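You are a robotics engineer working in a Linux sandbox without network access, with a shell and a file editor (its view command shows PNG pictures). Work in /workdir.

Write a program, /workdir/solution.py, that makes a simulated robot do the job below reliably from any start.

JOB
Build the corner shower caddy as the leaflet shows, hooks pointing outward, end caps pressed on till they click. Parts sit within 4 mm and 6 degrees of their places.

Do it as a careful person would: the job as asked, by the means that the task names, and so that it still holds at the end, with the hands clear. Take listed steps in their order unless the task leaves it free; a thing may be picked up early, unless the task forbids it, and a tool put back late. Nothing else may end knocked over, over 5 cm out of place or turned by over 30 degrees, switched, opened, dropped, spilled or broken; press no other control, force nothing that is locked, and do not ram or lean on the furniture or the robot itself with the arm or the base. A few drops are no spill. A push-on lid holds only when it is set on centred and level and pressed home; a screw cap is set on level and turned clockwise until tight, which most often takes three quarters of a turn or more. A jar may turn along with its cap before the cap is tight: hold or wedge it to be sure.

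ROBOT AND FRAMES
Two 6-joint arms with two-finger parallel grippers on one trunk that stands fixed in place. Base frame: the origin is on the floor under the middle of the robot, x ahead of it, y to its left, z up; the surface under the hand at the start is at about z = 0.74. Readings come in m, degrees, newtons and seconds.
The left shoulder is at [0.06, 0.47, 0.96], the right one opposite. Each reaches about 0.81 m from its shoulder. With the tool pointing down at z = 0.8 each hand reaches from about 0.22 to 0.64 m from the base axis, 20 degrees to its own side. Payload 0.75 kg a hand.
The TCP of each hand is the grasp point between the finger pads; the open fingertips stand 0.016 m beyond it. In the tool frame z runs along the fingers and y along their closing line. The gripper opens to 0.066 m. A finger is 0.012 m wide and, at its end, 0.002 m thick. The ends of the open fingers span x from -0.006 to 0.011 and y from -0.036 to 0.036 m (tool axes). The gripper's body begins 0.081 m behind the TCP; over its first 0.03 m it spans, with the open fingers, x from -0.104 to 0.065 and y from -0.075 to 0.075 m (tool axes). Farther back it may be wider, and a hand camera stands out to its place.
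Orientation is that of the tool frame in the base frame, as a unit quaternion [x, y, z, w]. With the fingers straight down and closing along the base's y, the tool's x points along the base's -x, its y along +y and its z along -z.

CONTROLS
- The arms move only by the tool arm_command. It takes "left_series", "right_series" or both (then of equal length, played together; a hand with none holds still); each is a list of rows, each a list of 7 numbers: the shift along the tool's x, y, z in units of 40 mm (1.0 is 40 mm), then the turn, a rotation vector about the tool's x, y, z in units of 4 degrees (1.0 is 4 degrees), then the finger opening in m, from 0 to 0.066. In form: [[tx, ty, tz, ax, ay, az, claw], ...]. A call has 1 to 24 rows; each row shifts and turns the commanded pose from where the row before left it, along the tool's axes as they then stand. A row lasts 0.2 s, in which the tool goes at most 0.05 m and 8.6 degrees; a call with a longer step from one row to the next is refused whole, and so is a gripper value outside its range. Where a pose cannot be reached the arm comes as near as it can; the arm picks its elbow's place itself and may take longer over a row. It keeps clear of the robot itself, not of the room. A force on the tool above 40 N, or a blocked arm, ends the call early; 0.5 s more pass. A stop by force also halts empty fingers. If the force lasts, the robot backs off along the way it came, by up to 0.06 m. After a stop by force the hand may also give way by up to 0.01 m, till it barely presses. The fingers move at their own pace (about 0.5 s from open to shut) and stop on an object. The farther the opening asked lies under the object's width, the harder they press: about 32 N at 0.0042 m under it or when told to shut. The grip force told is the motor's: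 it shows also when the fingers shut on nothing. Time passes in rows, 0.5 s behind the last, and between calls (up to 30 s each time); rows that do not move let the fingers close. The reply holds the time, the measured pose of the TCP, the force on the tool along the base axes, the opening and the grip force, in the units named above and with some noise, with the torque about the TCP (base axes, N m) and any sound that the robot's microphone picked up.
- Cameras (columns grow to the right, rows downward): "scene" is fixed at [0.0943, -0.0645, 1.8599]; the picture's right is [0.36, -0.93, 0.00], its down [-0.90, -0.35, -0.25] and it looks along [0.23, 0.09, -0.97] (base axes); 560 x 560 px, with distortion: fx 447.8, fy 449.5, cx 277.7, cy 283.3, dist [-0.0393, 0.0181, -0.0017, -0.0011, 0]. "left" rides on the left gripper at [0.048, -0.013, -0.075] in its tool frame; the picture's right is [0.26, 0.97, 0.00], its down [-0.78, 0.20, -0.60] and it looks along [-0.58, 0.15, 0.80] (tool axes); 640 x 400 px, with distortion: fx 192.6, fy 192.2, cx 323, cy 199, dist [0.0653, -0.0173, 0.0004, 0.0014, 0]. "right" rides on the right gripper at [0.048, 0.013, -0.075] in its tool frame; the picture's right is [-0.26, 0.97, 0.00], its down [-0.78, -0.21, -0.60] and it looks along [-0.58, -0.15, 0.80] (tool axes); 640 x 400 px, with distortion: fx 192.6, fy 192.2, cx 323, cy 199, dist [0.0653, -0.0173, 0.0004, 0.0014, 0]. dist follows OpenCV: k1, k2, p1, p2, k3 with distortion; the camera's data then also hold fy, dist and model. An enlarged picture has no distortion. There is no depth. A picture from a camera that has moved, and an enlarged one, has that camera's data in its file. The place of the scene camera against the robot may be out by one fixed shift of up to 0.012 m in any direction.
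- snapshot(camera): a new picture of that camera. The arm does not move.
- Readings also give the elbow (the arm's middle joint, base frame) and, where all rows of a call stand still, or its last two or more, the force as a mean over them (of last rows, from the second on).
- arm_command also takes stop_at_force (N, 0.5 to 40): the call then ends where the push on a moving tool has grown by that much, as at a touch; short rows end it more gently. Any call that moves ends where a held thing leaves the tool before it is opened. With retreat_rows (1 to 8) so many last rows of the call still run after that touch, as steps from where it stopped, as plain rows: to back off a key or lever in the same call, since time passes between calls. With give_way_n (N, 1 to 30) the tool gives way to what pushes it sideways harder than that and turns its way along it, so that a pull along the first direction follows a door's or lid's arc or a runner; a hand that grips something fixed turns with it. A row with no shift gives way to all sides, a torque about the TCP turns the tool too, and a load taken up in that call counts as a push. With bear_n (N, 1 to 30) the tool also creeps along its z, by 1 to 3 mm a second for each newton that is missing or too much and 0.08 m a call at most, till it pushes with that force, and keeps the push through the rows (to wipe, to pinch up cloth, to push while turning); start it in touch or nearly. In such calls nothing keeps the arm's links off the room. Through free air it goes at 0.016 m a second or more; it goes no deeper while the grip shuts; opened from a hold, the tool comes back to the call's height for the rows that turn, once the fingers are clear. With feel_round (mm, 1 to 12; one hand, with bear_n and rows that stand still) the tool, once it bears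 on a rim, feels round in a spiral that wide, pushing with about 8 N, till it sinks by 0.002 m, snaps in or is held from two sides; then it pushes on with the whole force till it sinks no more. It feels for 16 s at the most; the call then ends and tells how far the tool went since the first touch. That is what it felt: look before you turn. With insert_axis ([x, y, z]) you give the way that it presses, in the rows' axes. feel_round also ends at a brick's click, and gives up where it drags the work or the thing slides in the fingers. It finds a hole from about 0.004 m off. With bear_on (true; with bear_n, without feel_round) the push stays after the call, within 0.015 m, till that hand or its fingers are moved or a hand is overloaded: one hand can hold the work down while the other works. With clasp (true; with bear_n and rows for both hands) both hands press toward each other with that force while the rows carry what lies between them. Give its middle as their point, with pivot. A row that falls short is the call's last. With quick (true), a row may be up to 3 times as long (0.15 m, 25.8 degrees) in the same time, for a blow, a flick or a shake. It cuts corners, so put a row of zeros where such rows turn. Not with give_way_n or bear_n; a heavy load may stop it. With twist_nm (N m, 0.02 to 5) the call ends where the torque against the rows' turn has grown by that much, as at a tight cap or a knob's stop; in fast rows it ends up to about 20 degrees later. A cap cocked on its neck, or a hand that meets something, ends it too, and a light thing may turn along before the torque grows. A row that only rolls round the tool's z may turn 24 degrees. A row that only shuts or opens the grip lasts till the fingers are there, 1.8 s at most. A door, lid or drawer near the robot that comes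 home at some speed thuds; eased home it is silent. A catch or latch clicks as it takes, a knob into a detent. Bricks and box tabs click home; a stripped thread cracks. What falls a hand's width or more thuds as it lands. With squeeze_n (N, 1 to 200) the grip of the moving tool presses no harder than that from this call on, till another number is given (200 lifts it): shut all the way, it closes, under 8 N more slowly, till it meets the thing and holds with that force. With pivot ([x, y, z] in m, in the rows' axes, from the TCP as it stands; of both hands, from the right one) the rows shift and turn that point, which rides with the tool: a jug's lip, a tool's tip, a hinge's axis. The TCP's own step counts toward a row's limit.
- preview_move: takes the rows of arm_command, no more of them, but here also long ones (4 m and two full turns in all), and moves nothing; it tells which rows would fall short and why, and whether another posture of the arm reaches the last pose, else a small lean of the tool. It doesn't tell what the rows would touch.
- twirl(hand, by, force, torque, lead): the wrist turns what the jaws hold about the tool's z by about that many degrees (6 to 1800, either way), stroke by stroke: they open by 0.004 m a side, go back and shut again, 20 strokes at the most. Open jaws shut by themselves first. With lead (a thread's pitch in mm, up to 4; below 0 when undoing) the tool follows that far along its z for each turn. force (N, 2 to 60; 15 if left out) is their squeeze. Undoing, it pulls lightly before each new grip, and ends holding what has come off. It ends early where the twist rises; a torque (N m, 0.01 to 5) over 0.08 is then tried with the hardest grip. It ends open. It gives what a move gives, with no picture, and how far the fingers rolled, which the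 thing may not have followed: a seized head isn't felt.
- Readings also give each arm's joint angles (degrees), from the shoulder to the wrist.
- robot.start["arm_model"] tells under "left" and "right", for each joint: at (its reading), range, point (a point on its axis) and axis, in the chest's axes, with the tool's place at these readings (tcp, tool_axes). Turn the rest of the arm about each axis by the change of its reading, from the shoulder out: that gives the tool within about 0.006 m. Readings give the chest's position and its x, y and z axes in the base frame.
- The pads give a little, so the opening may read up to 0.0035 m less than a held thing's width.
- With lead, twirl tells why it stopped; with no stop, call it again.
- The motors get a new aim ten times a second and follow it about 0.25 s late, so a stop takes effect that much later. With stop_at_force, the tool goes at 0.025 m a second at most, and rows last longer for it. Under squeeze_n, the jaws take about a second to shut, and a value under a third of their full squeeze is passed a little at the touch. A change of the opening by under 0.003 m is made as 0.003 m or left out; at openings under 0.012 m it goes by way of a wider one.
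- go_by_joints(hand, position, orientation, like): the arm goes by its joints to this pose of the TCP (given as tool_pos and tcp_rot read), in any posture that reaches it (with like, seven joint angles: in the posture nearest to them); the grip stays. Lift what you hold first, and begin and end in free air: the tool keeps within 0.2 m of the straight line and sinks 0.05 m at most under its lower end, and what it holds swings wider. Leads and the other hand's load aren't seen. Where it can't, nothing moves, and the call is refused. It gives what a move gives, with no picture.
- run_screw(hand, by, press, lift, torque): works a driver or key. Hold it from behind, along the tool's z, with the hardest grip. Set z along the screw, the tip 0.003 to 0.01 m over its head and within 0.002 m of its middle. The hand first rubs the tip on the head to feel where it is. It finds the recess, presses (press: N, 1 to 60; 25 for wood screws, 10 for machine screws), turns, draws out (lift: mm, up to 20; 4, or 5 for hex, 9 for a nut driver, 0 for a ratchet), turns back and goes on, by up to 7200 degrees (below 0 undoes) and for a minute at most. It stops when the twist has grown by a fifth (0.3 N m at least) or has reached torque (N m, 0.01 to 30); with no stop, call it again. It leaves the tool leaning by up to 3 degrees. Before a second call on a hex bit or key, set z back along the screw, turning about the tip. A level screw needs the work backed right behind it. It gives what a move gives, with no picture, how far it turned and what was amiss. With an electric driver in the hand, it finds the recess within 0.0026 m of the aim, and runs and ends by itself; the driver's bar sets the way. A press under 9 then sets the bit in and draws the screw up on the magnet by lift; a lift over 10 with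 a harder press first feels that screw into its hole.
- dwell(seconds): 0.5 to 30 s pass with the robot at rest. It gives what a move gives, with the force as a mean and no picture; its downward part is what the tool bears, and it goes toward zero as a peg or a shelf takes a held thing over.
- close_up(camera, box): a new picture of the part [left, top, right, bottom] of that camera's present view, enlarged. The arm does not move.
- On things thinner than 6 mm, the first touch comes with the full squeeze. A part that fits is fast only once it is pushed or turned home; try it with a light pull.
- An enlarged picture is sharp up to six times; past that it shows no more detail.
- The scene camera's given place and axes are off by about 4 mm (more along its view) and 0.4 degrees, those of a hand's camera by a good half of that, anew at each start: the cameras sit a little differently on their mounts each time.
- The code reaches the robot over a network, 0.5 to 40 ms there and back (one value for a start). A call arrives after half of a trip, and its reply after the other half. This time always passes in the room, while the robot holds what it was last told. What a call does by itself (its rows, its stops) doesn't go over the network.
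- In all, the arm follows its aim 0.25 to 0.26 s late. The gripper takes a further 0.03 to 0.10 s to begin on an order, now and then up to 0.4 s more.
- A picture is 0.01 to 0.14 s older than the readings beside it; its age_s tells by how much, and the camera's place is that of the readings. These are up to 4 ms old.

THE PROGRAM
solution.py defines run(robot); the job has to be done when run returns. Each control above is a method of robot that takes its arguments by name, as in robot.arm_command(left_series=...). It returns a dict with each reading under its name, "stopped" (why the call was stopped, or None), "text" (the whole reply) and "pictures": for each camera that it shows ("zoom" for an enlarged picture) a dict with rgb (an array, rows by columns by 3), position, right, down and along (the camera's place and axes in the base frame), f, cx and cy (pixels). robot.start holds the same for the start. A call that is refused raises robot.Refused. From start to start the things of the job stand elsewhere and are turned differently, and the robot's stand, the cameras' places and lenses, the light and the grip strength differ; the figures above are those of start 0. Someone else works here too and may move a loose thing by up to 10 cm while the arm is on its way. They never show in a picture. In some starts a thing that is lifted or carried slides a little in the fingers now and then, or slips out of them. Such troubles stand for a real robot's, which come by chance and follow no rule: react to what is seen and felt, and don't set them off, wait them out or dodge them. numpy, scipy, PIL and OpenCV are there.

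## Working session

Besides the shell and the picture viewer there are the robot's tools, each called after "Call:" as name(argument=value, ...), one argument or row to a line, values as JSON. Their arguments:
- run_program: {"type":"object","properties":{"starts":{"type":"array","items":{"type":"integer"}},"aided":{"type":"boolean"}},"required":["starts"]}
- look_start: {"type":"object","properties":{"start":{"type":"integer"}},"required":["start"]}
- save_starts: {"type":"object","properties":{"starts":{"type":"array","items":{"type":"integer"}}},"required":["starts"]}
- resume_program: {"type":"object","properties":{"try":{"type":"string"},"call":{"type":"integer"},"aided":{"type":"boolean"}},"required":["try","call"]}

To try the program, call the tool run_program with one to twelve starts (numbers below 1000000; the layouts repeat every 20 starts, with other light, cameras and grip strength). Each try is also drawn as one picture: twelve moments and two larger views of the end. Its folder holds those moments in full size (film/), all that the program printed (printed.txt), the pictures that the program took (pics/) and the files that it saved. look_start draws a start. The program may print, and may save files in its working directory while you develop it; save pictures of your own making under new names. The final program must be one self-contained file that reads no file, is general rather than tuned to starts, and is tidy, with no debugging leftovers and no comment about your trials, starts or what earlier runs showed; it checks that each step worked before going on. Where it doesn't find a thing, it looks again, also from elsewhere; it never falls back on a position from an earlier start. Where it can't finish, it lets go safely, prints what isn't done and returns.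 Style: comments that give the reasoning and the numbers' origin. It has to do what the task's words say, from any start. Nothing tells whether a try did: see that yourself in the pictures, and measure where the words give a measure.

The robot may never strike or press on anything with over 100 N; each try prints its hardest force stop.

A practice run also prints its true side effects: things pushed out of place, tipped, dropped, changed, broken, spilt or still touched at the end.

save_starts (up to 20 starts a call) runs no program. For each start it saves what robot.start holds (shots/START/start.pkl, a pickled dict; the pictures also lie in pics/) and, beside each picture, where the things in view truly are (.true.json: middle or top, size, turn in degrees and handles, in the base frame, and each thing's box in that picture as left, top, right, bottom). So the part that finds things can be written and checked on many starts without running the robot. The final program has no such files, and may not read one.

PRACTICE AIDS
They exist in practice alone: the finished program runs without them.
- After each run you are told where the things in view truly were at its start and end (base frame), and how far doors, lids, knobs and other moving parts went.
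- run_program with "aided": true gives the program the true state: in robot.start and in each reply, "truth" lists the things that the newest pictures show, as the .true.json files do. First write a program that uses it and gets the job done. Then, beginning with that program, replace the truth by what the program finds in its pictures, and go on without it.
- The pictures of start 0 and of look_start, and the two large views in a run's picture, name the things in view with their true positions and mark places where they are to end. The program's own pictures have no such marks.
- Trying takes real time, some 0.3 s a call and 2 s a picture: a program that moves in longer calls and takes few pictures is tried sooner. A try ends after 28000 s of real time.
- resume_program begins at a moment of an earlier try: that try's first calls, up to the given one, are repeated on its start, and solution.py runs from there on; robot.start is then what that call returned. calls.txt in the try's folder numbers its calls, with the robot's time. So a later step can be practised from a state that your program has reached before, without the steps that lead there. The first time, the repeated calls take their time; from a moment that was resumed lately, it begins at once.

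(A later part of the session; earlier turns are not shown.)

View /workdir/pics/m0.png

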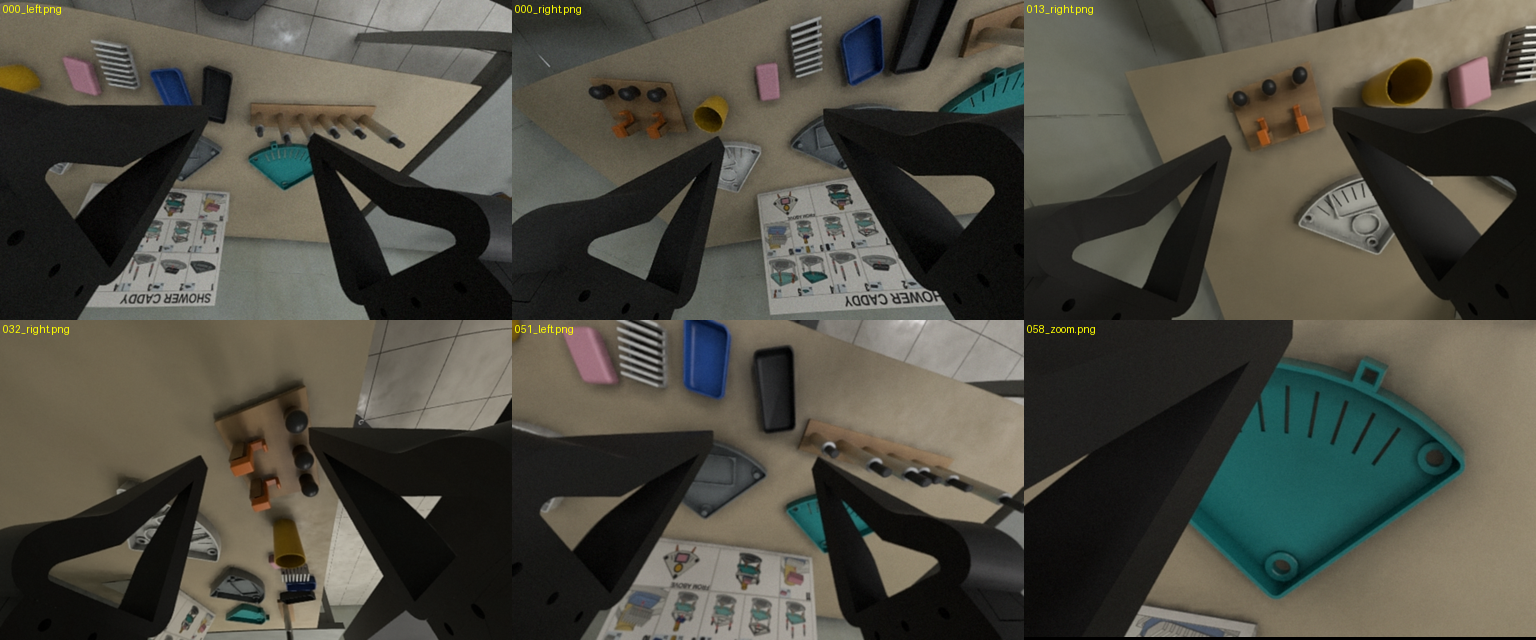

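```bash
cd /workdir && cp dev/s3_vision.py dev/old_vision.py && sed -i "s/'s3_vision'/'old_vision'/" dev/cal.py dev/lay.py dev/ba.py && python3 - <<'EOF'
s=open('/workdir/dev/s3_vision.py').read()
a=s.index('class Body:');b=s.index('class View:')
s=s[:a]+'''class Body:
    """Something with a pose. It rides on a parent (None: the room) near an anchor; how far
    it is off that anchor is a set of unknowns in the estimate."""

    def __init__(self, estimate, solids=(), parent=None, unknowns=6):
        self.estimate, self.solids, self.parent = estimate, solids, parent
        self.anchor, self.basis = np.eye(4), np.eye(6, unknowns)
        self.slot = estimate.enrol(self, unknowns)

    @property
    def offset(self):
        return from_vector(self.basis @ self.estimate.state[self.slot])

    @property
    def T(self):
        return (np.eye(4) if self.parent is None else self.parent.T) @ self.anchor @ self.offset

    @property
    def doubt(self):
        return self.basis @ self.estimate.cov[self.slot, self.slot] @ self.basis.T

    def rides_on(self, other):
        return self is other or (self.parent is not None and self.parent.rides_on(other))

    def put(self, parent, T, sigma):
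        """Forget all about this body but that it rides on this parent and is now near T."""
        self.parent, self.anchor = parent, T if parent is None else inv(parent.T) @ T
        self.fade(0.0, sigma)

    def fade(self, keep, sigma):
        """Keep this share of each unknown, and fill the rest with fresh doubt."""
        keep = np.broadcast_to(keep, len(sigma))
        self.estimate.state[self.slot] *= keep
        self.estimate.cov[self.slot] *= keep[:, None]
        self.estimate.cov[:, self.slot] *= keep
        self.loosen(sigma * np.sqrt(1 - keep ** 2))

    def loosen(self, sigma):
        self.estimate.cov[self.slot, self.slot] += np.diag(sigma ** 2 + 1e-12)

    def move(self, step):
        """Make the likeliest change of the unknowns that moves the body by a step in its own axes."""
        change = to_vector(self.offset @ step) - to_vector(self.offset)
        self.estimate.state += self.estimate.cov[:, self.slot] @ self.basis.T @ np.linalg.solve(self.doubt, change)


'''+s[b:]
s=s.replace('''    """A picture as a pinhole camera would have taken it, from a mount on a body."""

    def __init__(self, picture, body, mount):
        self.body, self.mount = body, mount
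''','''    """A picture as a pinhole camera would have taken it. It holds good till that camera moves."""

    def __init__(self, picture, camera):
        self.camera = camera
''').replace("        return self.body.T @ self.mount\n","        return self.camera.T\n")
a=s.index('    def jacobian(self, free):')
s=s[:a]+'''    def motion(self, estimate):
        """How each point moves in the picture with each unknown: points by 2 by unknowns."""
        x, y, z = self.points.T
        camera, one = self.view.T, np.ones(len(z))
        pull = np.stack([np.c_[one, 0 * one, -x / z], np.c_[0 * one, one, -y / z]], 1) @ camera[:3, :3].T
        pull *= self.view.f / z[:, None, None]
        J = np.zeros((len(z), 2, len(estimate.state)))
        for body in estimate.bodies:
            sign = np.array([int(seen.rides_on(body)) for seen in self.wanted]) - self.view.camera.rides_on(body)
            some = np.flatnonzero(sign[self.owner])
            if len(some):
                T = body.T
                force = (pull[some] * sign[self.owner[some], None, None]) @ T[:3, :3]
                lever = apply(inv(T) @ camera, self.points[some])[:, None]
                J[some, :, body.slot] = np.concatenate([force @ body.offset[:3, :3].T,
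                                                        np.cross(lever, force)], -1) @ body.basis
        return J

    def score(self, where, blur):
        """Summed edge strength for each of many trial places of the points (points by trials by 2)."""
        _, gx, gy, grain = self.view.slopes(blur)
        gradient = sum(cv2.remap(g, where.astype(np.float32), None, cv2.INTER_NEAREST) * n[:, None, None]
                       for g, n in zip((gx, gy), self.normal.T.astype(np.float32)))
        # A higher threshold than for measuring keeps the score's peak narrow.
        return self.strength(gradient, 2.5 * grain).sum(0)

    def support(self):
        """For each wanted body: how many of its points lie on an edge, and how many it has."""
        if not len(self.points):
            return np.zeros((2, len(self.wanted)))
        self.measure(5)
        near = np.abs(self.places) < 1.2 + 0.25 * MM * self.view.f / self.points[:, 2:]
        worth = np.where(self.signed, 1.0, 0.4)
        found = np.any(near & (self.weights > 0.25), 1)
        return np.array([np.bincount(self.owner, w, len(self.wanted)) for w in (worth * found, worth)])


class Estimate:
    """One Kalman filter for the unknowns of all bodies. A sight is (view, wanted bodies, other bodies)."""

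    def __init__(self):
        self.bodies, self.state, self.cov = [], np.zeros(0), np.zeros((0, 0))
        self.random = np.random.default_rng(0)

    def enrol(self, body, unknowns):
        self.bodies.append(body)
        self.state, self.cov = np.pad(self.state, (0, unknowns)), np.pad(self.cov, (0, unknowns))
        return slice(len(self.state) - unknowns, len(self.state))

    def save(self):
        return self.state.copy(), self.cov.copy(), [(body.parent, body.anchor) for body in self.bodies]

    def restore(self, saved):
        self.state, self.cov = saved[0].copy(), saved[1].copy()
        for body, (parent, anchor) in zip(self.bodies, saved[2]):
            body.parent, body.anchor = parent, anchor

    def search(self, sights, boldness=1.3):
        """Try many random states that the doubt allows and go to the one that puts most points on edges.
        This brings a fit into reach; it leaves the doubt as it is."""
        lines = [Lines(*sight, spacing=8.0, probe=2.0) for sight in sights]
        lines = [line for line in lines if len(line.points)]
        if not lines:
            return
        values, axes = np.linalg.eigh(self.cov)
        root = axes * np.sqrt(np.maximum(values, 0))
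        motions = [(line.motion(self) @ root).astype(np.float32) for line in lines]
        best = np.zeros((len(values), 1), np.float32)
        for scale, trials in ((boldness, 1200), (boldness / 3, 400), (boldness / 8, 200)):
            draws = np.repeat(best, trials // best.shape[1], 1)
            draws[:, 1:] += scale * self.random.standard_normal(draws[:, 1:].shape, np.float32)
            scores = 0
            for line, motion in zip(lines, motions):
                stray = scale * np.median(length(motion))
                blur = 1.5 if stray < 8 else 2.5 if stray < 20 else 4.0
                moves = np.tensordot(motion, draws, 1).transpose(0, 2, 1)
                scores = scores + line.score(line.pixels[:, None].astype(np.float32) + moves, blur)
            best = draws[:, np.argsort(-scores)[:5]]
        self.state = self.state + root @ best[:, 0]

    def fit(self, sights, reaches):
        """Update the estimate so that the edges match. Each round looks less far (mm) round them."""
        start, update = self.state.copy(), None
        for reach in reaches:
            lines = [line for line in (Lines(*sight) for sight in sights) if len(line.points)]
            if not lines:
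                break
            spans = [max(3.0, reach * MM * line.view.f / np.median(line.points[:, 2])) for line in lines]
            for line, span in zip(lines, spans):
                line.measure(span)
            spans = np.repeat(spans, [len(line.points) for line in lines])
            places = np.concatenate([line.places for line in lines])
            weights = np.concatenate([line.weights for line in lines])
            # The shapes are good to about 0.15 mm, which counts in enlarged pictures.
            slack = np.concatenate([0.15 * MM * line.view.f / line.points[:, 2] for line in lines])
            J = np.concatenate([np.einsum("pc,pcu->pu", line.normal, line.motion(self)) for line in lines])
            seen = np.flatnonzero(J.any(0))
            J, prior = J[:, seen], np.linalg.inv(self.cov[np.ix_(seen, seen)])
            step = (self.state - start)[seen]
            places = places + (J @ step)[:, None]
            for narrowing in np.geomspace(2, 6, 12):
                # Each point is drawn to the edges near it, the nearer and the more alike the harder.
                variance = (np.maximum(spans / narrowing, 0.6) ** 2 + slack ** 2)[:, None]
                share = weights * np.exp(-0.5 * (places - (J @ step)[:, None]) ** 2 / variance)
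                share /= share.sum(1, keepdims=True) + 0.15
                # Neighbouring points err alike, so about six of them count as one.
                share /= 6 * variance
                H = prior + J.T @ (J * share.sum(1, keepdims=True))
                step = np.linalg.solve(H, J.T @ np.sum(share * places, 1))
            gain = self.cov[:, seen] @ prior
            self.state = start + gain @ step
            update = gain @ (self.cov[np.ix_(seen, seen)] - np.linalg.inv(H)) @ gain.T
        if update is not None:
            self.cov -= (update + update.T) / 2
'''
open('/workdir/dev/s3_vision.py','w').write(s)
s=open('/workdir/dev/s1_geom.py').read()
s=s.replace("from scipy.spatial.transform import Rotation","from scipy.spatial import cKDTree\nfrom scipy.spatial.transform import Rotation")
s=s.replace('''def level(outline, z):''','''def surface(solids, step):
    """Points about a step (mm) apart all over the solids, to reckon clearances with."""
    points = []
    for solid in solids:
        for a, b, c, d in solid.vertices[solid.quads]:
            u, v = (np.linspace(0, 1, 2 + int(max(length(one), length(two)) / (step * MM)))
                    for one, two in ((b - a, c - d), (d - a, c - b)))
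            u, v = u[:, None, None], v[:, None]
            points.append(((a + u * (b - a)) * (1 - v) + (d + u * (c - d)) * v).reshape(-1, 3))
    points = np.concatenate(points)
    return points[np.unique(np.round(points / (0.7 * step * MM)), axis=0, return_index=True)[1]]


def level(outline, z):''')
open('/workdir/dev/s1_geom.py','w').write(s)
EOF
cat > dev/s4_arm.py <<'EOF'


# ---------------------------------------------------------------------------
# The arms. Joints, in degrees: waist, shoulder, elbow, forearm roll, wrist, tool roll
# ---------------------------------------------------------------------------

# Link lengths from robot.start["arm_model"]. The elbow sits a little ahead of the upper arm.
LINKS = [np.eye(4), np.eye(4), shift(59.55, 0, 300), shift(z=300), np.eye(4), shift(z=199.7)]
AXES = "zyyzyz"
UPPER_ARM, FOREARM, HAND_LENGTH, CRANK = 0.30585, 0.3, 0.1997, 11.227
# Inside the joints' ranges, and off the straight elbow and the straight wrist.
LOWEST, HIGHEST = np.array([-120, -60, 30, -150, 18, -160]), np.array([120, 66, 165, 150, 118, 160])
# Friction leaves each joint this far short of its aim, and it gives like a spring (N m / rad).
# Both come from the readings while a joint is swept to and fro, or pressed against the table.
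LAG = np.array([0.2, 0.85, 0.22, 0.22, 0.2, 0.3])
STIFFNESS = np.array([50.0, 250.0, 340.0, 8.0, 110.0, 6.0])
# How the true hand may differ from the read one. Lasting: each joint's zero, sag of the three
# joints that bear the arm, and the tool's seat. Passing: play in each joint, and all the rest.
LASTING = np.r_[np.array([0.7, 0.7, 0.7, 2, 1.5, 3, 1, 1, 1]) * DEG, spread(3, 3, 1, 1)]
PASSING = np.r_[np.array([0.2, 0.2, 0.2, 0.7, 0.5, 1.0]) * DEG, spread(1, 1, 0.3, 0.3)]
WIDE_OPEN = 66.0


class Mishap(Exception):
    """A step went wrong in a way that another go may mend."""


class Arm:
    def __init__(self, robot, side, estimate):
        self.robot, self.side = robot, side
        self.shoulder = np.array([0.06, 0.47 if side == "left" else -0.47, 0.96])
        self.hand = Body(estimate, HAND, unknowns=len(LASTING) + len(PASSING))
        self.hand.loosen(np.r_[LASTING, PASSING])
        self.fingers = Body(estimate, parent=self.hand, unknowns=0)
        self.camera, self.grip = Body(estimate), Body(estimate)
        self.q, self.width, self.held = np.zeros(6), None, None
        self.read(robot.start)
        picture = robot.start["pictures"][side]
        axes = Rotation.from_matrix(np.transpose([picture[axis] for axis in ("right", "down", "along")]))
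        self.camera.put(self.hand, pose(picture["position"], axes.as_matrix()), spread(2.5, 2.5, 0.2, 0.2))
        self.grip.put(self.hand, self.hand.T @ PINCH, np.zeros(6))
        # The robot is sent aim = wish + trim + lag, the lag on the side to which each joint last went.
        self.sent, self.wish = self.hand.anchor, self.q
        self.trim, self.heading = np.zeros(6), np.zeros(6)
        self.opening = self.width

    def frames(self, q):
        frames = [pose(self.shoulder)]
        for link, axis, angle in zip(LINKS, AXES, q):
            frames.append(frames[-1] @ link @ turn(axis, angle))
        return frames[1:]

    def jacobian(self, q):
        """Shift and turn of the tool, in its own axes, for a radian of each joint."""
        frames = self.frames(q)
        joints = [inv(frames[-1]) @ frame for frame in frames]
        axes = np.array([joint[:3, "xyz".index(axis)] for joint, axis in zip(joints, AXES)])
        return np.c_[np.cross([joint[:3, 3] for joint in joints], axes), axes].T

    def solve(self, T):
        """Joint angles, elbow up, at which the tool reads T. Out of reach the elbow comes out straight."""
        wrist = T[:3, 3] - HAND_LENGTH * T[:3, 2] - self.shoulder
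        span = np.clip(length(wrist), 0.02, UPPER_ARM + FOREARM - 1e-6)
        waist = np.arctan2(wrist[1], wrist[0]) / DEG
        lean = (np.arctan2(length(wrist[:2]), wrist[2])
                - np.arccos((UPPER_ARM ** 2 + span ** 2 - FOREARM ** 2) / (2 * UPPER_ARM * span))) / DEG
        bend = np.arccos((span ** 2 - UPPER_ARM ** 2 - FOREARM ** 2) / (2 * UPPER_ARM * FOREARM)) / DEG
        R = turn("y", -lean - bend) @ turn("z", -waist) @ T
        hand = np.arctan2([R[1, 2], length(R[:2, 2]), R[2, 1]], [R[0, 2], R[2, 2], -R[2, 0]]) / DEG
        return np.r_[waist, lean - CRANK, bend + CRANK, hand]

    def error_basis(self, q):
        J = self.jacobian(q)
        levers = np.sin(np.array([q[1] + CRANK, q[1] + q[2], q[1] + q[2] + q[4] * np.cos(q[3] * DEG)]) * DEG)
        loads = np.cumsum(levers[::-1])[::-1] / [3, 2, 1]
        return np.c_[J, J[:, [1, 2, 4]] * loads, np.eye(6), J, np.eye(6)]

    def joints_for(self, T):
        """Joint angles at which the tool truly is at T."""
        q = self.solve(T @ inv(self.hand.offset))
        for _ in range(2):
            q = self.solve(T @ inv(from_vector(self.error_basis(q) @ self.hand.estimate.state[self.hand.slot])))
        return q

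    def ease(self, T):
        """Degrees left to the nearest joint limit at T; below zero it cannot be taken."""
        q = self.joints_for(T)
        return min((q - LOWEST).min(), (HIGHEST - q).min())

    def bearing(self, point):
        """The direction from the shoulder to a point, in degrees."""
        return np.arctan2(point[1] - self.shoulder[1], point[0] - self.shoulder[0]) / DEG

    def read(self, reply):
        self.hand.anchor = pose(reply[self.side + "_tool_pos"],
                                Rotation.from_quat(reply[self.side + "_tcp_rot"]).as_matrix())
        q = self.solve(self.hand.anchor)
        # What was learnt about the passing errors wears off as the joints travel.
        keep = np.exp(-0.02 - length(q - self.q) / 30)
        self.hand.fade(np.r_[np.ones(len(LASTING)), np.full(len(PASSING), keep)], np.r_[LASTING, PASSING])
        self.q, self.hand.basis = q, self.error_basis(q)
        width = reply[self.side + "_grip_width"] / MM
        if width != self.width:
            self.width, self.fingers.solids = width, finger_solids(width)
        self.reply = reply

    def follow(self, path, opening=None):
        """Go through these joint angles, one row for each."""
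        self.opening = self.opening if opening is None else float(np.clip(opening, 0, WIDE_OPEN))
        rows = []
        for q in path:
            self.heading = np.clip(self.heading + (q - self.wish) / 0.1, -1, 1)
            self.wish = q
            aim = q + self.trim + LAG * self.heading
            aim[2] = max(aim[2], CRANK + 8)  # an aim out of reach would be dropped without notice
            aim = self.frames(aim)[-1]
            step = to_vector(inv(self.sent) @ aim)
            pieces = 1 + int(max(length(step[:3]) / 0.048, length(step[3:]) / (8.3 * DEG)))
            for left in range(pieces, 0, -1):
                step = to_vector(inv(self.sent) @ aim) / left
                self.sent = self.sent @ from_vector(step)
                rows.append([*(step[:3] / 0.04).tolist(), *(step[3:] / (4 * DEG)).tolist(), self.opening * MM])
        for first in range(0, len(rows), 24):
            self.read(self.robot.arm_command(**{self.side + "_series": rows[first:first + 24]}))
            if self.reply["stopped"]:
                # After a stop the robot aims at where it has got to.
                self.sent, self.wish = self.hand.anchor, self.q
                self.trim, self.heading = np.zeros(6), np.zeros(6)
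                raise Mishap(f"the {self.side} arm was stopped: {self.reply['stopped']}")

    def set_fingers(self, opening):
        self.follow([self.wish] * 2, opening)

    def go(self, poses, pace=30.0, opening=None):
        """Move by the joints through true poses of the tool, pace (mm) in a row, and ease off at both ends."""
        stops = np.array([self.wish, *map(self.joints_for, poses)])
        tools = [self.frames(q)[-1] for q in stops]
        legs = [max(length(a[:3, 3] - b[:3, 3]) / MM, 5 * np.abs(p - q).max(), 1e-3)
                for a, b, p, q in zip(tools, tools[1:], stops, stops[1:])]
        marks = np.r_[0, np.cumsum(legs)]
        rows = int(np.ceil(marks[-1] / pace + min(1.5, marks[-1] / pace / 2)))
        speed = np.minimum(np.minimum(np.arange(1, rows + 1), np.arange(rows, 0, -1)), 2.5)
        along = np.cumsum(speed) / speed.sum() * marks[-1]
        self.follow(np.transpose([np.interp(along, marks, angles) for angles in stops.T]), opening)

    def miss(self, T, point):
        """How far (mm) a point given in the tool's axes is from where the tool at T would have it."""
        return (apply(self.hand.T, point) - apply(T, point)) / MM

    def settle(self, T, point=(0, 0, 0), within=0.5):
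        """Bring a point of the tool exactly over its place. Friction stops the joints at the same
        spot each time they come the same way, so come down again and again and trim the aim."""
        q = self.joints_for(T)
        way = [self.joints_for(shift(z=up) @ T) + [aside, 0, 0, aside, 0, aside]
               for up, aside in ((9, 0.4), (18, 0.7), (13, 0.4), (8, 0.1), (4, 0), (0, 0))]
        for gain in (1.0, 0.8, 0.6, 0.5, 0.5, 0.5, 0.0):
            self.follow(way)
            miss = self.miss(T, point)
            if length(miss[:2]) < within and abs(miss[2]) < 1.5 and np.abs(q - self.q).max() < 0.8:
                break
            self.trim += gain * np.clip(q - self.q, -3, 3)

    def slide(self, T, pace=8.0):
        """Move straight to T."""
        start = self.frames(self.wish)[-1] @ self.hand.offset
        pieces = 1 + int(length(T[:3, 3] - start[:3, 3]) / 0.015)
        self.go([between(start, T, (k + 1) / pieces) for k in range(pieces)], pace)

    def relax(self):
        """Stop pushing: wish for the place where the arm is."""
        self.follow([(self.wish + self.q) / 2, self.q])
EOF
python3 - <<'EOF'
s=open('/workdir/dev/s2_parts.py').read()
s=s.replace('''

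def finger_solids(opening):''','''HAND = [Solid(block(*box), BLACK) for box in HAND_BOXES]
PINCH = shift(z=8)  # things are taken halfway between the TCP and the fingertips


def finger_solids(opening):''')
open('/workdir/dev/s2_parts.py','w').write(s)
EOF
tail -12 dev/s2_parts.py; cat runs/005_start9/pics/014_zoom.json; grep -n close_up runs/005_start9/calls.txt | sed -n 8,9p
```

```text
          (-52, -24.1, 29.6, 6.1, 24.0), (-47, -22.9, 26.3, 5.9, 24.0), (-40.1, -20.4, 19.9, 5.2, 24.0),
          (-27, -15.7, 17.2, 3.95, 20.0), (-10, -9.8, 13.9, 2.3, 12.65), (14.8, -0.9, 9.1, -0.1, 1.5)]
# The rest of the hand as boxes: slide rail, motor, camera, and the bracket opposite the camera.
HAND_BOXES = [((-26, 26), (-76, 76), (-112, -79)), ((-30, 30), (-24, 24), (-215, -112)),
              ((36, 72), (-27, 27), (-98, -66)), ((-108, -30), (-27, 27), (-150, -95))]
HAND = [Solid(block(*box), BLACK) for box in HAND_BOXES]
PINCH = shift(z=8)  # things are taken halfway between the TCP and the fingertips


def finger_solids(opening):
    rings = closed([level([(x1, y1), (x0, y1), (x0, y0), (x1, y0)], z) for z, x0, x1, y0, y1 in FINGER])
    return [Solid(rings, BLACK, np.diag([1.0, side, 1, 1]) @ shift(0, opening / 2)) for side in (1, -1)]
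{"position": [0.3915, -0.4474, 1.0269], "right": [0.244, 0.9671, -0.0719], "down": [0.9303, -0.2125, 0.2991], "along": [0.2739, -0.1399, -0.9516], "f": 608.6, "cx": 311.4, "cy": 380.9, "age_s": 0.105}14:14 9.6 s close_up
19:19 13.9 s close_up
```

```bash
cd /workdir && cat > dev/s5_world.py <<'EOF'


# ---------------------------------------------------------------------------
# The table top: what lies where, as the cameras on the hands tell it
# ---------------------------------------------------------------------------

class Thing(Body):
    """A part of the kit or a holder. It looks the same after a turn by its period (0: any turn)."""

    def __init__(self, estimate, name, solids, period=360):
        super().__init__(estimate, solids)
        self.name, self.period = name, period
        self.cloud = surface(solids, 4)
        self.known = self.fitted = False
        self.loosen(np.zeros(6))


def aimed(point, heading, tilt):
    """The tool at a point, its fingers leaning from straight down towards the heading by the tilt.
    The camera is then behind and under the fingers."""
    return pose(point) @ turn("z", heading) @ turn("y", 180 - tilt)


def outline(view, bodies):
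    """A mask of the pixels that the bodies cover."""
    mask = np.zeros(view.valid.shape, np.uint8)
    for body in bodies:
        T = inv(view.T) @ body.T
        for solid in body.solids:
            corners = apply(T, solid.vertices)
            corners = view.pixels(corners[corners[:, 2] > 2 * MM])
            if len(corners) > 2:
                cv2.fillConvexPoly(mask, cv2.convexHull(np.round(corners).astype(np.int32)), 1)
    return mask > 0


class Bench:
    PLAN = np.stack(np.meshgrid(np.arange(0.15, 0.85, 0.004), np.arange(-0.72, 0.72, 0.004), [TABLE_Z],
                                indexing="ij"), -1)[:, :, 0]

    def __init__(self, robot):
        self.robot, self.estimate, self.things = robot, Estimate(), []
        self.left, self.right = self.arms = [Arm(robot, side, self.estimate) for side in ("left", "right")]
        self.hook_shelf = self.add("hook shelf", hook_shelf_solids())
        self.soap_shelf = self.add("soap shelf", soap_shelf_solids())
        self.base = self.add("base", base_solids())
        self.soap_pan = self.add("soap pan", pan_solids(85, 20, BLUE), 180)
        self.drip_pan = self.add("drip pan", pan_solids(110, 22, BLACK), 180)
        self.pot = self.add("brush pot", pot_solids(), 0)
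        self.soap = self.add("soap", soap_solids(), 180)
        self.grid = self.add("drain grid", grid_solids(), 180)
        self.board = self.add("board", board_solids())
        self.rack = self.add("rack", rack_solids(), 180)
        self.hooks = [self.add("hook", hook_solids()) for _ in range(2)]
        self.caps = [self.add("end cap", cap_solids(), 0) for _ in range(3)]
        self.long_legs = [self.add("long leg", leg_solids(LONG_LEG), 0) for _ in range(3)]
        self.short_legs = [self.add("short leg", leg_solids(SHORT_LEG), 0) for _ in range(3)]

    def add(self, *description):
        self.things.append(Thing(self.estimate, *description))
        return self.things[-1]

    def known(self):
        return [thing for thing in self.things if thing.known]

    def standing(self):
        return [thing for thing in self.known() if not any(thing.rides_on(arm.hand) for arm in self.arms)]

    def other(self, arm):
        return self.left if arm is self.right else self.right

    def photo(self, arm):
        return View(self.robot.snapshot(camera=arm.side)["pictures"][arm.side], arm.camera)

    def close_up(self, arm, points, margin=12.0):
        """An enlarged picture that takes in these points and a margin (mm) round them."""
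        lens = self.robot.start["pictures"][arm.side]
        size = np.array(lens["rgb"].shape[1::-1])
        points = apply(inv(arm.camera.T), points)
        depth = np.maximum(points[:, 2:], 0.03)
        pixels = np.clip(points[:, :2] / depth * lens["f"] + [lens["cx"], lens["cy"]], 0, size)
        rim = margin * MM * lens["f"] / np.median(depth)
        # Pictures are sharp up to six times.
        box = size * np.clip(np.max((np.ptp(pixels, 0) + 2 * rim) / size), 1 / 5, 0.8)
        corner = np.clip((pixels.min(0) + pixels.max(0) - box) / 2, 0, size - box)
        reply = self.robot.close_up(camera=arm.side, box=np.round(np.r_[corner, corner + box]).astype(int).tolist())
        return View(reply["pictures"]["zoom"], arm.camera)

    def sights(self, views, wanted):
        return [(view, list(wanted), self.known() + [arm.fingers for arm in self.arms]
                 + [arm.hand for arm in self.arms if arm.camera is not view.camera]) for view in views]

    def support(self, views, things):
        """For each thing: the share of its expected edges that the views bear out, and their number."""
        found, count = sum(Lines(*sight, spacing=4.0).support() for sight in self.sights(views, things))
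        return found / np.maximum(count, 1), count

    def agreement(self, views, things):
        share, count = self.support(views, things)
        return share @ count / (count.sum() + 4)

    def match(self, views, wanted, judged, reaches=(5, 2.5, 1.2), enough=0.75):
        """Fit the wanted things. If the judged ones agree badly, search more widely and keep the best."""
        start, results = self.estimate.save(), []
        for boldness in (0, 1.2, 2.2):
            self.estimate.restore(start)
            if boldness:
                self.estimate.search(self.sights(views, wanted), boldness)
            self.estimate.fit(self.sights(views, wanted), reaches)
            results.append((self.agreement(views, judged), self.estimate.save()))
            if results[-1][0] > enough:
                break
        agreement, best = max(results, key=lambda result: result[0])
        self.estimate.restore(best)
        dev.note('   match', [t.name for t in judged][:2], np.array([r[0] for r in results]))  #D
        return agreement

    def plan_view(self, view, image, height):
        """An image redrawn as seen from above, true to scale at a height over the table."""
        points = apply(inv(view.T), self.PLAN + height * UP)
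        pixels = np.where(points[..., 2:] > 0.05, np.clip(view.pixels(points), -9, 9999), -9)
        return cv2.remap(image.astype(np.float32), pixels.astype(np.float32), None, cv2.INTER_LINEAR)

    def contrast(self, view):
        """Each pixel's tone against that of the bare table, and which pixels nothing known covers."""
        free = view.valid & ~outline(view, self.sights([view], [])[0][2])
        tones = tone(view.slopes(0.8)[0])
        middle = (np.abs(self.PLAN[..., 0] - 0.48) < 0.16) & (np.abs(self.PLAN[..., 1]) < 0.55)
        middle &= self.plan_view(view, free, 0) > 0.99
        table = np.median(self.plan_view(view, tones, 0)[middle] if middle.any() else tones[free], 0)
        return tones - table, free

    def guesses(self, thing, view, rest):
        """Poses on the table, likeliest first, at which a patch has the thing's colour and outline."""
        contrast, free = self.contrast(view)
        weight = np.array([0.5, 1, 1])  # brightness changes with the light, hue much less
        wanted = (tone(0.9 * np.array(thing.solids[0].colour)) - tone(TABLE_COLOUR)) * weight
        likeness = np.clip(1.2 - length(contrast * weight - wanted) ** 2 / (0.7 * wanted @ wanted), 0, 1)
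        cloud = apply(rest, thing.cloud)
        plan = self.plan_view(view, likeness * free, np.median(cloud[:, 2]))
        reach = int(length(cloud[:, :2]).max() / 0.004) + 5
        found = []
        for yaw in np.arange(0, thing.period or 1, 12.0):
            shape = np.zeros((2 * reach + 1,) * 2, np.float32)
            cells = np.round(apply(turn("z", yaw), cloud)[:, 1::-1] / 0.004).astype(np.int32) + reach
            cv2.fillConvexPoly(shape, cv2.convexHull(cells), 1)
            border = cv2.dilate(shape, np.ones((7, 7))) - shape
            response = cv2.filter2D(plan, -1, shape / shape.sum() - 0.7 * border / border.sum(),
                                    borderType=cv2.BORDER_CONSTANT)
            peaks = (response > 0.22) & (response == cv2.dilate(response, np.ones((15, 15))))
            found += [(value, yaw, point) for value, point in zip(response[peaks], self.PLAN[peaks])]
        chosen = []
        for value, yaw, point in sorted(found, key=lambda guess: -guess[0]):
            if all(length(point - p) > 0.04 or abs(wrap(yaw - y, thing.period or 1)) > 50 for _, y, p in chosen):
                chosen.append((value, yaw, point))
        dev.note('  guesses', thing.name, [(round(float(v), 2), int(y), p[:2]) for v, y, p in chosen[:3]])  #D
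        return [pose(point) @ turn("z", yaw) @ rest for value, yaw, point in chosen[:3] if value > 0.6 * chosen[0][0]]

    def riders(self, holder):
        if holder is self.board:
            return list(zip(self.hooks + self.caps, BOARD_HOOKS + BOARD_CAPS))
        return []

    def find(self, thing, view, rest=np.eye(4)):
        """Look for a thing anywhere on the table in this view."""
        start, results = self.estimate.save(), []
        group = [thing] + [rider for rider, _ in self.riders(thing)]
        for T in self.guesses(thing, view, rest):
            thing.put(None, T, spread(9, 0.2, 0.1, 8))
            for rider, place in self.riders(thing):
                rider.put(thing, T @ place, spread(1, 0.3, 0.5, 2))
            self.match([view], group, group, (7, 4))
            agreement = self.agreement([view], group)
            whole = np.mean(view.inside(view.pixels(apply(inv(view.T) @ thing.T, thing.cloud))))
            covered = outline(view, [thing])
            whole *= np.sum(covered & self.contrast(view)[1]) / max(covered.sum(), 1)
            dev.note('   try', thing.name, round(agreement, 2), round(whole, 2), thing.T[:2, 3], round(yaw_of(thing.T)))  #D
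            if whole > 0.6 and agreement > 0.5:
                results.append((agreement, self.estimate.save()))
            self.estimate.restore(start)
        if results:
            self.estimate.restore(max(results, key=lambda result: result[0])[1])
            for member in group:
                member.known = True
        return bool(results)

    def locate(self, arm):
        """Take a wide picture and work out from the known things where the hand truly is."""
        view = self.photo(arm)
        for thing in self.standing():
            thing.loosen(spread(0.1, 0.05, 0.05, 0.1) if thing.parent else spread(0.4, 0, 0, 0.2))
        if self.standing():
            self.match([view], self.standing(), self.standing(), (9, 5, 3), 0.65)
        return view

    def survey(self):
        for arm in self.arms:
            view = View(self.robot.start["pictures"][arm.side], arm.camera)
            self.estimate.fit([(view, [arm.fingers], [])], (8, 5, 3, 1.5))
            dev.show([view], [arm.fingers], self, 'fingers')  #D
        for arm, side in zip(self.arms, (1, -1)):
            for x, y, heading, tilt in ((0.37, 0.1, 40, 15), (0.55, 0.0, 40, 35), (0.55, 0.32, 15, 30), (0.37, 0.38, 10, 8)):
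                T = aimed((x, side * y, TABLE_Z), -side * heading, tilt) @ shift(-20, 0, -310)
                dev.note('survey', arm.side, arm.joints_for(T))  #D
                arm.go([T], opening=0)
                view = self.locate(arm)
                for thing in self.things[:10]:
                    if not thing.known:
                        self.find(thing, view)
                dev.show([view], self.known(), self, 'survey')  #D
        dev.compare(self)  #D
EOF
cat > dev/s6_task.py <<'EOF'


def run(robot):
    bench = Bench(robot)
    bench.survey()
    L, R = bench.left, bench.right
    L.go([aimed((0.42, 0.22, 1.0), -90, 65)])
    for heading in (0, 90):
        R.go([aimed((0.42, -0.1, 0.87), heading, 0)], opening=66)
        bench.locate(R)
        v = bench.locate(L)
        dev.show([v], [R.hand, R.fingers], bench, 'hand')
        dev.snap(bench, 'hand%d' % heading, v)
EOF
cat > dev/harness.py <<'EOF'
"""Development support: logging, overlays, snapshots, replay."""
import pickle,os,time,json,io,glob,sys
import numpy as np,cv2
np.set_printoptions(precision=2,suppress=True,linewidth=200,legacy='1.25')
PARTS=['s1_geom','s2_parts','s3_vision','s4_arm','s5_world','s6_task']
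def source(folder='/workdir/dev'): return ''.join(open(f'{folder}/{p}.py').read() for p in PARTS)
def load(text=None):
    import types
    m=types.ModuleType('caddy');sys.modules['caddy']=m;m.dev=Dev(m)
    text=text or source();name='/tmp/caddy_%d.py'%os.getpid();open(name,'w').write(text);exec(compile(text,name,'exec'),m.__dict__);return m
class Recorder:
    def __init__(s,robot,dev,n=0):
        s.robot=robot;s.dev=dev;s.start=robot.start;s.Refused=robot.Refused;s.n=n;s.f=open('calls.pkl','wb');s.keep('start',{},robot.start);dev.robot=s
    def keep(s,name,kw,r):
        r=dict(r);r['pictures']={k:{a:b for a,b in p.items() if a!='rgb'} for k,p in (r.get('pictures') or {}).items()}
        if r.get('truth'): s.dev.truth=r['truth']
        pickle.dump((s.n,name,kw,r),s.f);s.f.flush()
    def __getattr__(s,name):
        def call(**kw):
            s.n+=1;t=time.time();r=getattr(s.robot,name)(**kw);s.dev.wait+=time.time()-t;s.keep(name,kw,r)
            odd=[l for l in r['text'].split('\n') if l and not l.startswith(('t:','left_','right_','chest','left joints','right joints')) and name=='arm_command']
            if odd: s.dev.note('  TEXT',odd)
            return r
        return call
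def calls(run):
    f=open(run+'/calls.pkl','rb');out=[]
    try:
        while 1: out.append(pickle.load(f))
    except Exception: return out
def with_rgb(run,c):
    r=dict(c[3]);r['pictures']={k:dict(p,rgb=cv2.imread(f'{run}/pics/{c[0]:03d}_{k}.png')[...,::-1]) for k,p in r['pictures'].items()};return r
class Replay:
    class Refused(Exception): pass
    def __init__(s,run,dev,n=0):
        s.run=run;s.calls=calls(run);s.start=with_rgb(run,s.calls[0]) if s.calls[0][0]==0 else None;s.i=[c[0] for c in s.calls].index(n);s.n=n;dev.robot=s;s.dev=dev
    def arm_command(s,**kw):
        while s.i+1<len(s.calls) and s.calls[s.i+1][1]=='arm_command': s.i+=1
        s.n=s.calls[s.i][0];return [c for c in s.calls[:s.i+1] if c[1] in('arm_command','start')][-1][3]
    def picture(s,**kw):
        s.i+=1
        while s.calls[s.i][1]=='arm_command': s.i+=1
        s.n=s.calls[s.i][0];r=with_rgb(s.run,s.calls[s.i]);s.dev.truth=r.get('truth') or s.dev.truth;return r
    snapshot=close_up=picture
OFF={'base':(0,-2,13),'hook shelf':(0,-6,10),'soap shelf':(0,-1.5,10),'hook':(0,-13,-11),'long leg':(0,0,62),'short leg':(0,0,47),'drip pan':(0,0,11),'soap pan':(0,0,10),'drain grid':(0,0,12.5),'soap':(0,0,10),'brush pot':(0,0,35)}
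TRUE={'base':'caddy base','hook':'flannel hook','soap':'rose soap'}
def truth_of(st):
    D={}
    for c in('scene','left','right'):
        for t in json.load(open(f'/workdir/shots/{st%20}/pics/000_{c}.true.json'))['things']: D[tuple(t['centre'])]=t
    return list(D.values())
def sheet(ims,out,cols):
    h=max(i.shape[0] for i in ims);w=max(i.shape[1] for i in ims);W=np.zeros((h*((len(ims)+cols-1)//cols),w*cols,3),'u1')
    for k,i in enumerate(ims): W[h*(k//cols):h*(k//cols)+i.shape[0],w*(k%cols):w*(k%cols)+i.shape[1]]=i
    cv2.imwrite(out,W[...,::-1],[cv2.IMWRITE_JPEG_QUALITY,92] if out.endswith('jpg') else [])
class Dev:
    def __init__(s,m): s.m=m;s.out='.';s.f=None;s.robot=None;s.t0=time.time();s.truth=None;s.wait=0;s.quiet=False
    def open(s,out):
        s.out=out;os.makedirs(out+'/v',exist_ok=True);s.f=open(out+'/log.txt','w')
    def note(s,*a):
        if not s.quiet: print('%3d %4.0f'%(s.robot.n if s.robot else 0,time.time()-s.t0),*[round(x,2) if isinstance(x,float) else x for x in a],file=s.f,flush=True)
    def draw(s,view,wanted,bench):
        im=np.clip(view.rgb*(125/max(40,np.percentile(view.rgb,80))),0,255).astype('u1')
        L=s.m.Lines(*bench.sights([view],wanted)[0],spacing=5)
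        if len(L.points):
            L.measure(5);ok=np.any((np.abs(L.places)<1.2+.00025*view.f/L.points[:,2:])&(L.weights>.25),1)
            for u,o in zip(L.pixels,ok): cv2.circle(im,tuple(int(round(x*8)) for x in u),5,(0,255,0) if o else (255,0,0),-1,cv2.LINE_AA,3)
        return im
    def show(s,views,wanted,bench,tag):
        for k,v in enumerate(views):
            im=s.draw(v,wanted,bench);cv2.putText(im,f'{s.robot.n} {tag}',(4,394),0,.5,(255,255,0));sheet([im],f'{s.out}/v/{s.robot.n:04d}{"abcd"[k]}_{tag.replace(" ","_")}.jpg',1)
    def compare(s,bench,things=None):
        m=s.m
        for t in things or bench.known():
            if t.name not in OFF or not s.truth: continue
            c=m.apply(t.T,np.array(OFF[t.name])*1e-3);same=[x for x in s.truth if x['name']==TRUE.get(t.name,t.name)]
            if not same: continue
            x=min(same,key=lambda x:m.length(c-x['centre']))
            s.note('  truth',t.name,(c-x['centre'])*1e3,'yaw',float(m.wrap(m.yaw_of(t.T)-x['yaw'],t.period or 1e-9)),'tilt',float(m.tilt_of(t.T)),x.get('tilt'))
    def snap(s,bench,tag,extra=None):
        m=s.m;solids={id(x):(i,k) for i,t in enumerate(bench.things) for k,x in enumerate(t.solids)}
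        class P(pickle.Pickler):
            def persistent_id(p,o):
                if o is bench.robot: return 'robot'
                if isinstance(o,m.View): o.cache.clear()
                if isinstance(o,m.Solid): return solids.get(id(o))
        with open(f'{s.out}/v/{s.robot.n:04d}_{tag.replace(" ","_")}.pkl','wb') as f: P(f).dump((bench,extra))
    def unsnap(s,path,robot):
        class Fake: start=pickle.load(open('/workdir/shots/0/start.pkl','rb'))
        fresh=s.m.Bench(Fake)
        class U(pickle.Unpickler):
            def persistent_load(u,i): return robot if i=='robot' else fresh.things[i[0]].solids[min(i[1],len(fresh.things[i[0]].solids)-1)]
        bench,extra=U(open(path,'rb')).load()
        for a,b in zip(bench.things,fresh.things):
            for k,v in b.__dict__.items():
                if k not in a.__dict__ or k in('solids','cloud','holds'): setattr(a,k,v)
        return bench,extra
EOF
cat > dev/wrapper.py <<'EOF'
import os,sys
os.environ['OMP_NUM_THREADS']=os.environ['OPENBLAS_NUM_THREADS']='1'
sys.path.insert(0,'/workdir/dev')
import harness
def run(robot):
    import cv2;cv2.setNumThreads(1)
    text=open('/workdir/dev/frozen.py').read();open('source.py','w').write(text)
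    m=harness.load(text);m.dev.open('.');m.dev.truth=harness.truth_of(int(os.getcwd().split('start')[-1].split('_')[0]))
    try: m.run(harness.Recorder(robot,m.dev))
    finally: m.dev.note('END; waited',m.dev.wait)
EOF
cat > build.py <<'EOF'
import sys;sys.path.insert(0,'/workdir/dev')
import harness
text=harness.source()
if sys.argv[1:]==['final']:
    text=''.join(l for l in text.splitlines(True) if not l.rstrip().endswith('#D'))
    assert 'dev.' not in text
    compile(text,'solution.py','exec');open('/workdir/solution.py','w').write(text)
else:
    compile(text,'x','exec');open('/workdir/dev/frozen.py','w').write(text);open('/workdir/solution.py','w').write(open('/workdir/dev/wrapper.py').read())
EOF
cat > replay.py <<'EOF'
import os,sys
os.environ['OMP_NUM_THREADS']=os.environ['OPENBLAS_NUM_THREADS']='1'
sys.path.insert(0,'/workdir/dev')
import harness,cv2;cv2.setNumThreads(1)
for run in sys.argv[1:]:
    m=harness.load();out='/tmp/re/'+run.strip('/').split('/')[-1];os.system('rm -rf '+out);m.dev.open(out);m.dev.truth=harness.truth_of(int(run.strip('/').split('start')[-1]))
    m.Bench(harness.Replay(run,m.dev)).survey()
EOF
python3 build.py && OMP_NUM_THREADS=1 python3 - <<'EOF'
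import sys,pickle,time;sys.path.insert(0,'dev')
import harness,numpy as np
m=harness.load();m.dev.open('/tmp/t')
class R: start=pickle.load(open('shots/3/start.pkl','rb'));n=0
m.dev.robot=R;m.dev.truth=harness.truth_of(3)
t=time.time();b=m.Bench(R);print(time.time()-t,[len(t.cloud) for t in b.things])
for arm in b.arms[::-1]:
    v=m.View(R.start['pictures'][arm.side],arm.camera)
    b.estimate.fit([(v,[arm.fingers],[])],(8,5,3,1.5));print(m.to_vector(arm.camera.offset)*1e3)
    for th in b.things[:10]:
        if not th.known: b.find(th,v)
    m.dev.show([v],b.known()+[arm.fingers],b,arm.side)
    break
m.dev.compare(b)
for x, y, heading, tilt in ((0.37, 0.1, 40, 15), (0.55, 0.0, 40, 35), (0.55, 0.32, 15, 30), (0.37, 0.38, 10, 8)):
    print(b.left.joints_for(m.aimed((x,y,.74),-heading,tilt)@m.shift(-20,0,-310)))
print(b.left.joints_for(m.aimed((0.42, 0.22, 1.0), -90, 65)))
EOF
cat /tmp/t/log.txt
```

```text
0.37400364875793457 [7896, 8176, 7964, 1666, 2104, 1938, 847, 2000, 4153, 3664, 370, 370, 266, 266, 266, 647, 647, 647, 511, 511, 511]
[-0.32  0.86  1.93 -0.26  0.69  0.32]
[-56.52   2.3   91.67   6.73  80.82  -8.8 ]
[-50.1    9.6   94.72   8.6   49.92  -4.31]
[-22.36 -15.02 119.7    5.82  54.3   -0.09]
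[-20.79 -16.7  111.01   4.41  87.18  -2.68]
[-14.77   6.94 115.32 -68.99  75.28 118.76]
  0    1   guesses hook shelf []
  0    1   guesses soap shelf [(0.52, 324, array([ 0.79, -0.14])), (0.52, 216, array([ 0.79, -0.17])), (0.52, 312, array([ 0.78, -0.25]))]
  0    2    match ['soap shelf'] [0.23 0.33 0.19]
  0    2    try soap shelf 0.33 0.83 [ 0.79 -0.14] -23
  0    2    match ['soap shelf'] [0.28 0.35 0.35]
  0    2    try soap shelf 0.35 0.89 [ 0.77 -0.16] -156
  0    2    match ['soap shelf'] [0.2  0.26 0.21]
  0    2    try soap shelf 0.26 1.0 [ 0.76 -0.24] -31
  0    2   guesses base [(0.42, 96, array([ 0.21, -0.53])), (0.4, 276, array([ 0.27, -0.54])), (0.36, 312, array([ 0.22, -0.53]))]
  0    2    match ['base'] [0.08 0.09 0.13]
  0    2    try base 0.13 1.0 [ 0.23 -0.53] 70
  0    2    match ['base'] [0.08 0.1  0.14]
  0    3    try base 0.14 1.0 [ 0.28 -0.59] -90
  0    3    match ['base'] [0.07 0.07 0.09]
  0    3    try base 0.09 0.81 [ 0.24 -0.53] -60
  0    3   guesses soap pan [(0.88, 12, array([ 0.38, -0.03])), (0.6, 72, array([ 0.39, -0.03])), (0.59, 132, array([ 0.38, -0.03]))]
  0    3    match ['soap pan'] [0.85]
  0    3    try soap pan 0.85 1.0 [ 0.38 -0.03] 11
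  0    3    match ['soap pan'] [0.32 0.38 0.45]
  0    3    try soap pan 0.45 1.0 [ 0.38 -0.  ] 93
  0    3    match ['soap pan'] [0.32 0.45 0.33]
  0    3    try soap pan 0.45 1.0 [ 0.36 -0.02] 109
  0    3   guesses drip pan [(0.63, 24, array([0.39, 0.06])), (0.62, 144, array([0.39, 0.06])), (0.59, 84, array([0.37, 0.06]))]
  0    3    match ['drip pan'] [0.26 0.95]
  0    3    try drip pan 0.95 0.69 [0.38 0.07] -9
  0    3    match ['drip pan'] [0.29 0.95]
  0    3    try drip pan 0.95 0.7 [0.39 0.06] 166
  0    3    match ['drip pan'] [0.18 0.45 0.47]
  0    3    try drip pan 0.47 0.76 [0.39 0.07] 83
  0    3   guesses brush pot [(0.63, 0, array([ 0.39, -0.33])), (0.33, 0, array([ 0.37, -0.44])), (0.3, 0, array([ 0.35, -0.5 ]))]
  0    3    match ['brush pot'] [0.26 0.76]
  0    3    try brush pot 0.76 1.0 [ 0.4  -0.32] 2
  0    3   guesses soap [(0.83, 0, array([ 0.39, -0.2 ])), (0.61, 120, array([ 0.39, -0.2 ])), (0.54, 60, array([ 0.39, -0.2 ]))]
  0    3    match ['soap'] [0.73 0.75 0.76]
  0    4    try soap 0.76 1.0 [ 0.38 -0.2 ] -9
  0    4    match ['soap'] [0.19 0.17 0.19]
  0    4    try soap 0.19 1.0 [ 0.39 -0.21] 138
  0    4    match ['soap'] [0.11 0.34 0.33]
  0    4    try soap 0.34 1.0 [ 0.39 -0.19] 83
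  0    4   guesses drain grid [(0.64, 144, array([ 0.61, -0.4 ])), (0.6, 84, array([ 0.82, -0.34])), (0.6, 24, array([ 0.81, -0.03]))]
  0    4    match ['drain grid'] [0.3  0.43 0.  ]
  0    4    try drain grid 0.43 0.91 [ 0.6  -0.41] 141
  0    4    match ['drain grid'] [0.06 0.18 0.32]
  0    4    try drain grid 0.32 1.0 [ 0.83 -0.28] 66
  0    4    match ['drain grid'] [0.24 0.33 0.37]
  0    4    try drain grid 0.37 1.0 [ 0.83 -0.03] 11
  0    4   guesses board [(0.53, 72, array([ 0.36, -0.48])), (0.53, 252, array([ 0.36, -0.48])), (0.44, 156, array([ 0.38, -0.46]))]
  0    4    match ['board', 'hook'] [0.38 0.33 0.34]
  0    4    try board 0.38 1.0 [ 0.36 -0.47] 71
  0    5    match ['board', 'hook'] [0.83]
  0    5    try board 0.83 1.0 [ 0.36 -0.47] -109
  0    5    match ['board', 'hook'] [0.32 0.28 0.26]
  0    5    try board 0.32 1.0 [ 0.38 -0.46] 160
  0    5   guesses rack []
  0    5   truth soap pan [ -4.2  -18.6    0.82] yaw -6.84 tilt 0.42 0
  0    5   truth drip pan [ -4.01 -16.81  -0.05] yaw -3.9 tilt 0.77 0
  0    5   truth brush pot [-15.22 -19.1   -0.49] yaw 0.0 tilt 0.38 0
  0    5   truth soap [-10.48 -17.72   0.23] yaw -2.46 tilt 0.2 0
  0    5   truth hook [-19.79 -20.08  -0.01] yaw -2.26 tilt 2.03 2
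  0    5   truth hook [-21.32 -20.51   0.05] yaw -0.94 tilt 1.93 2
```

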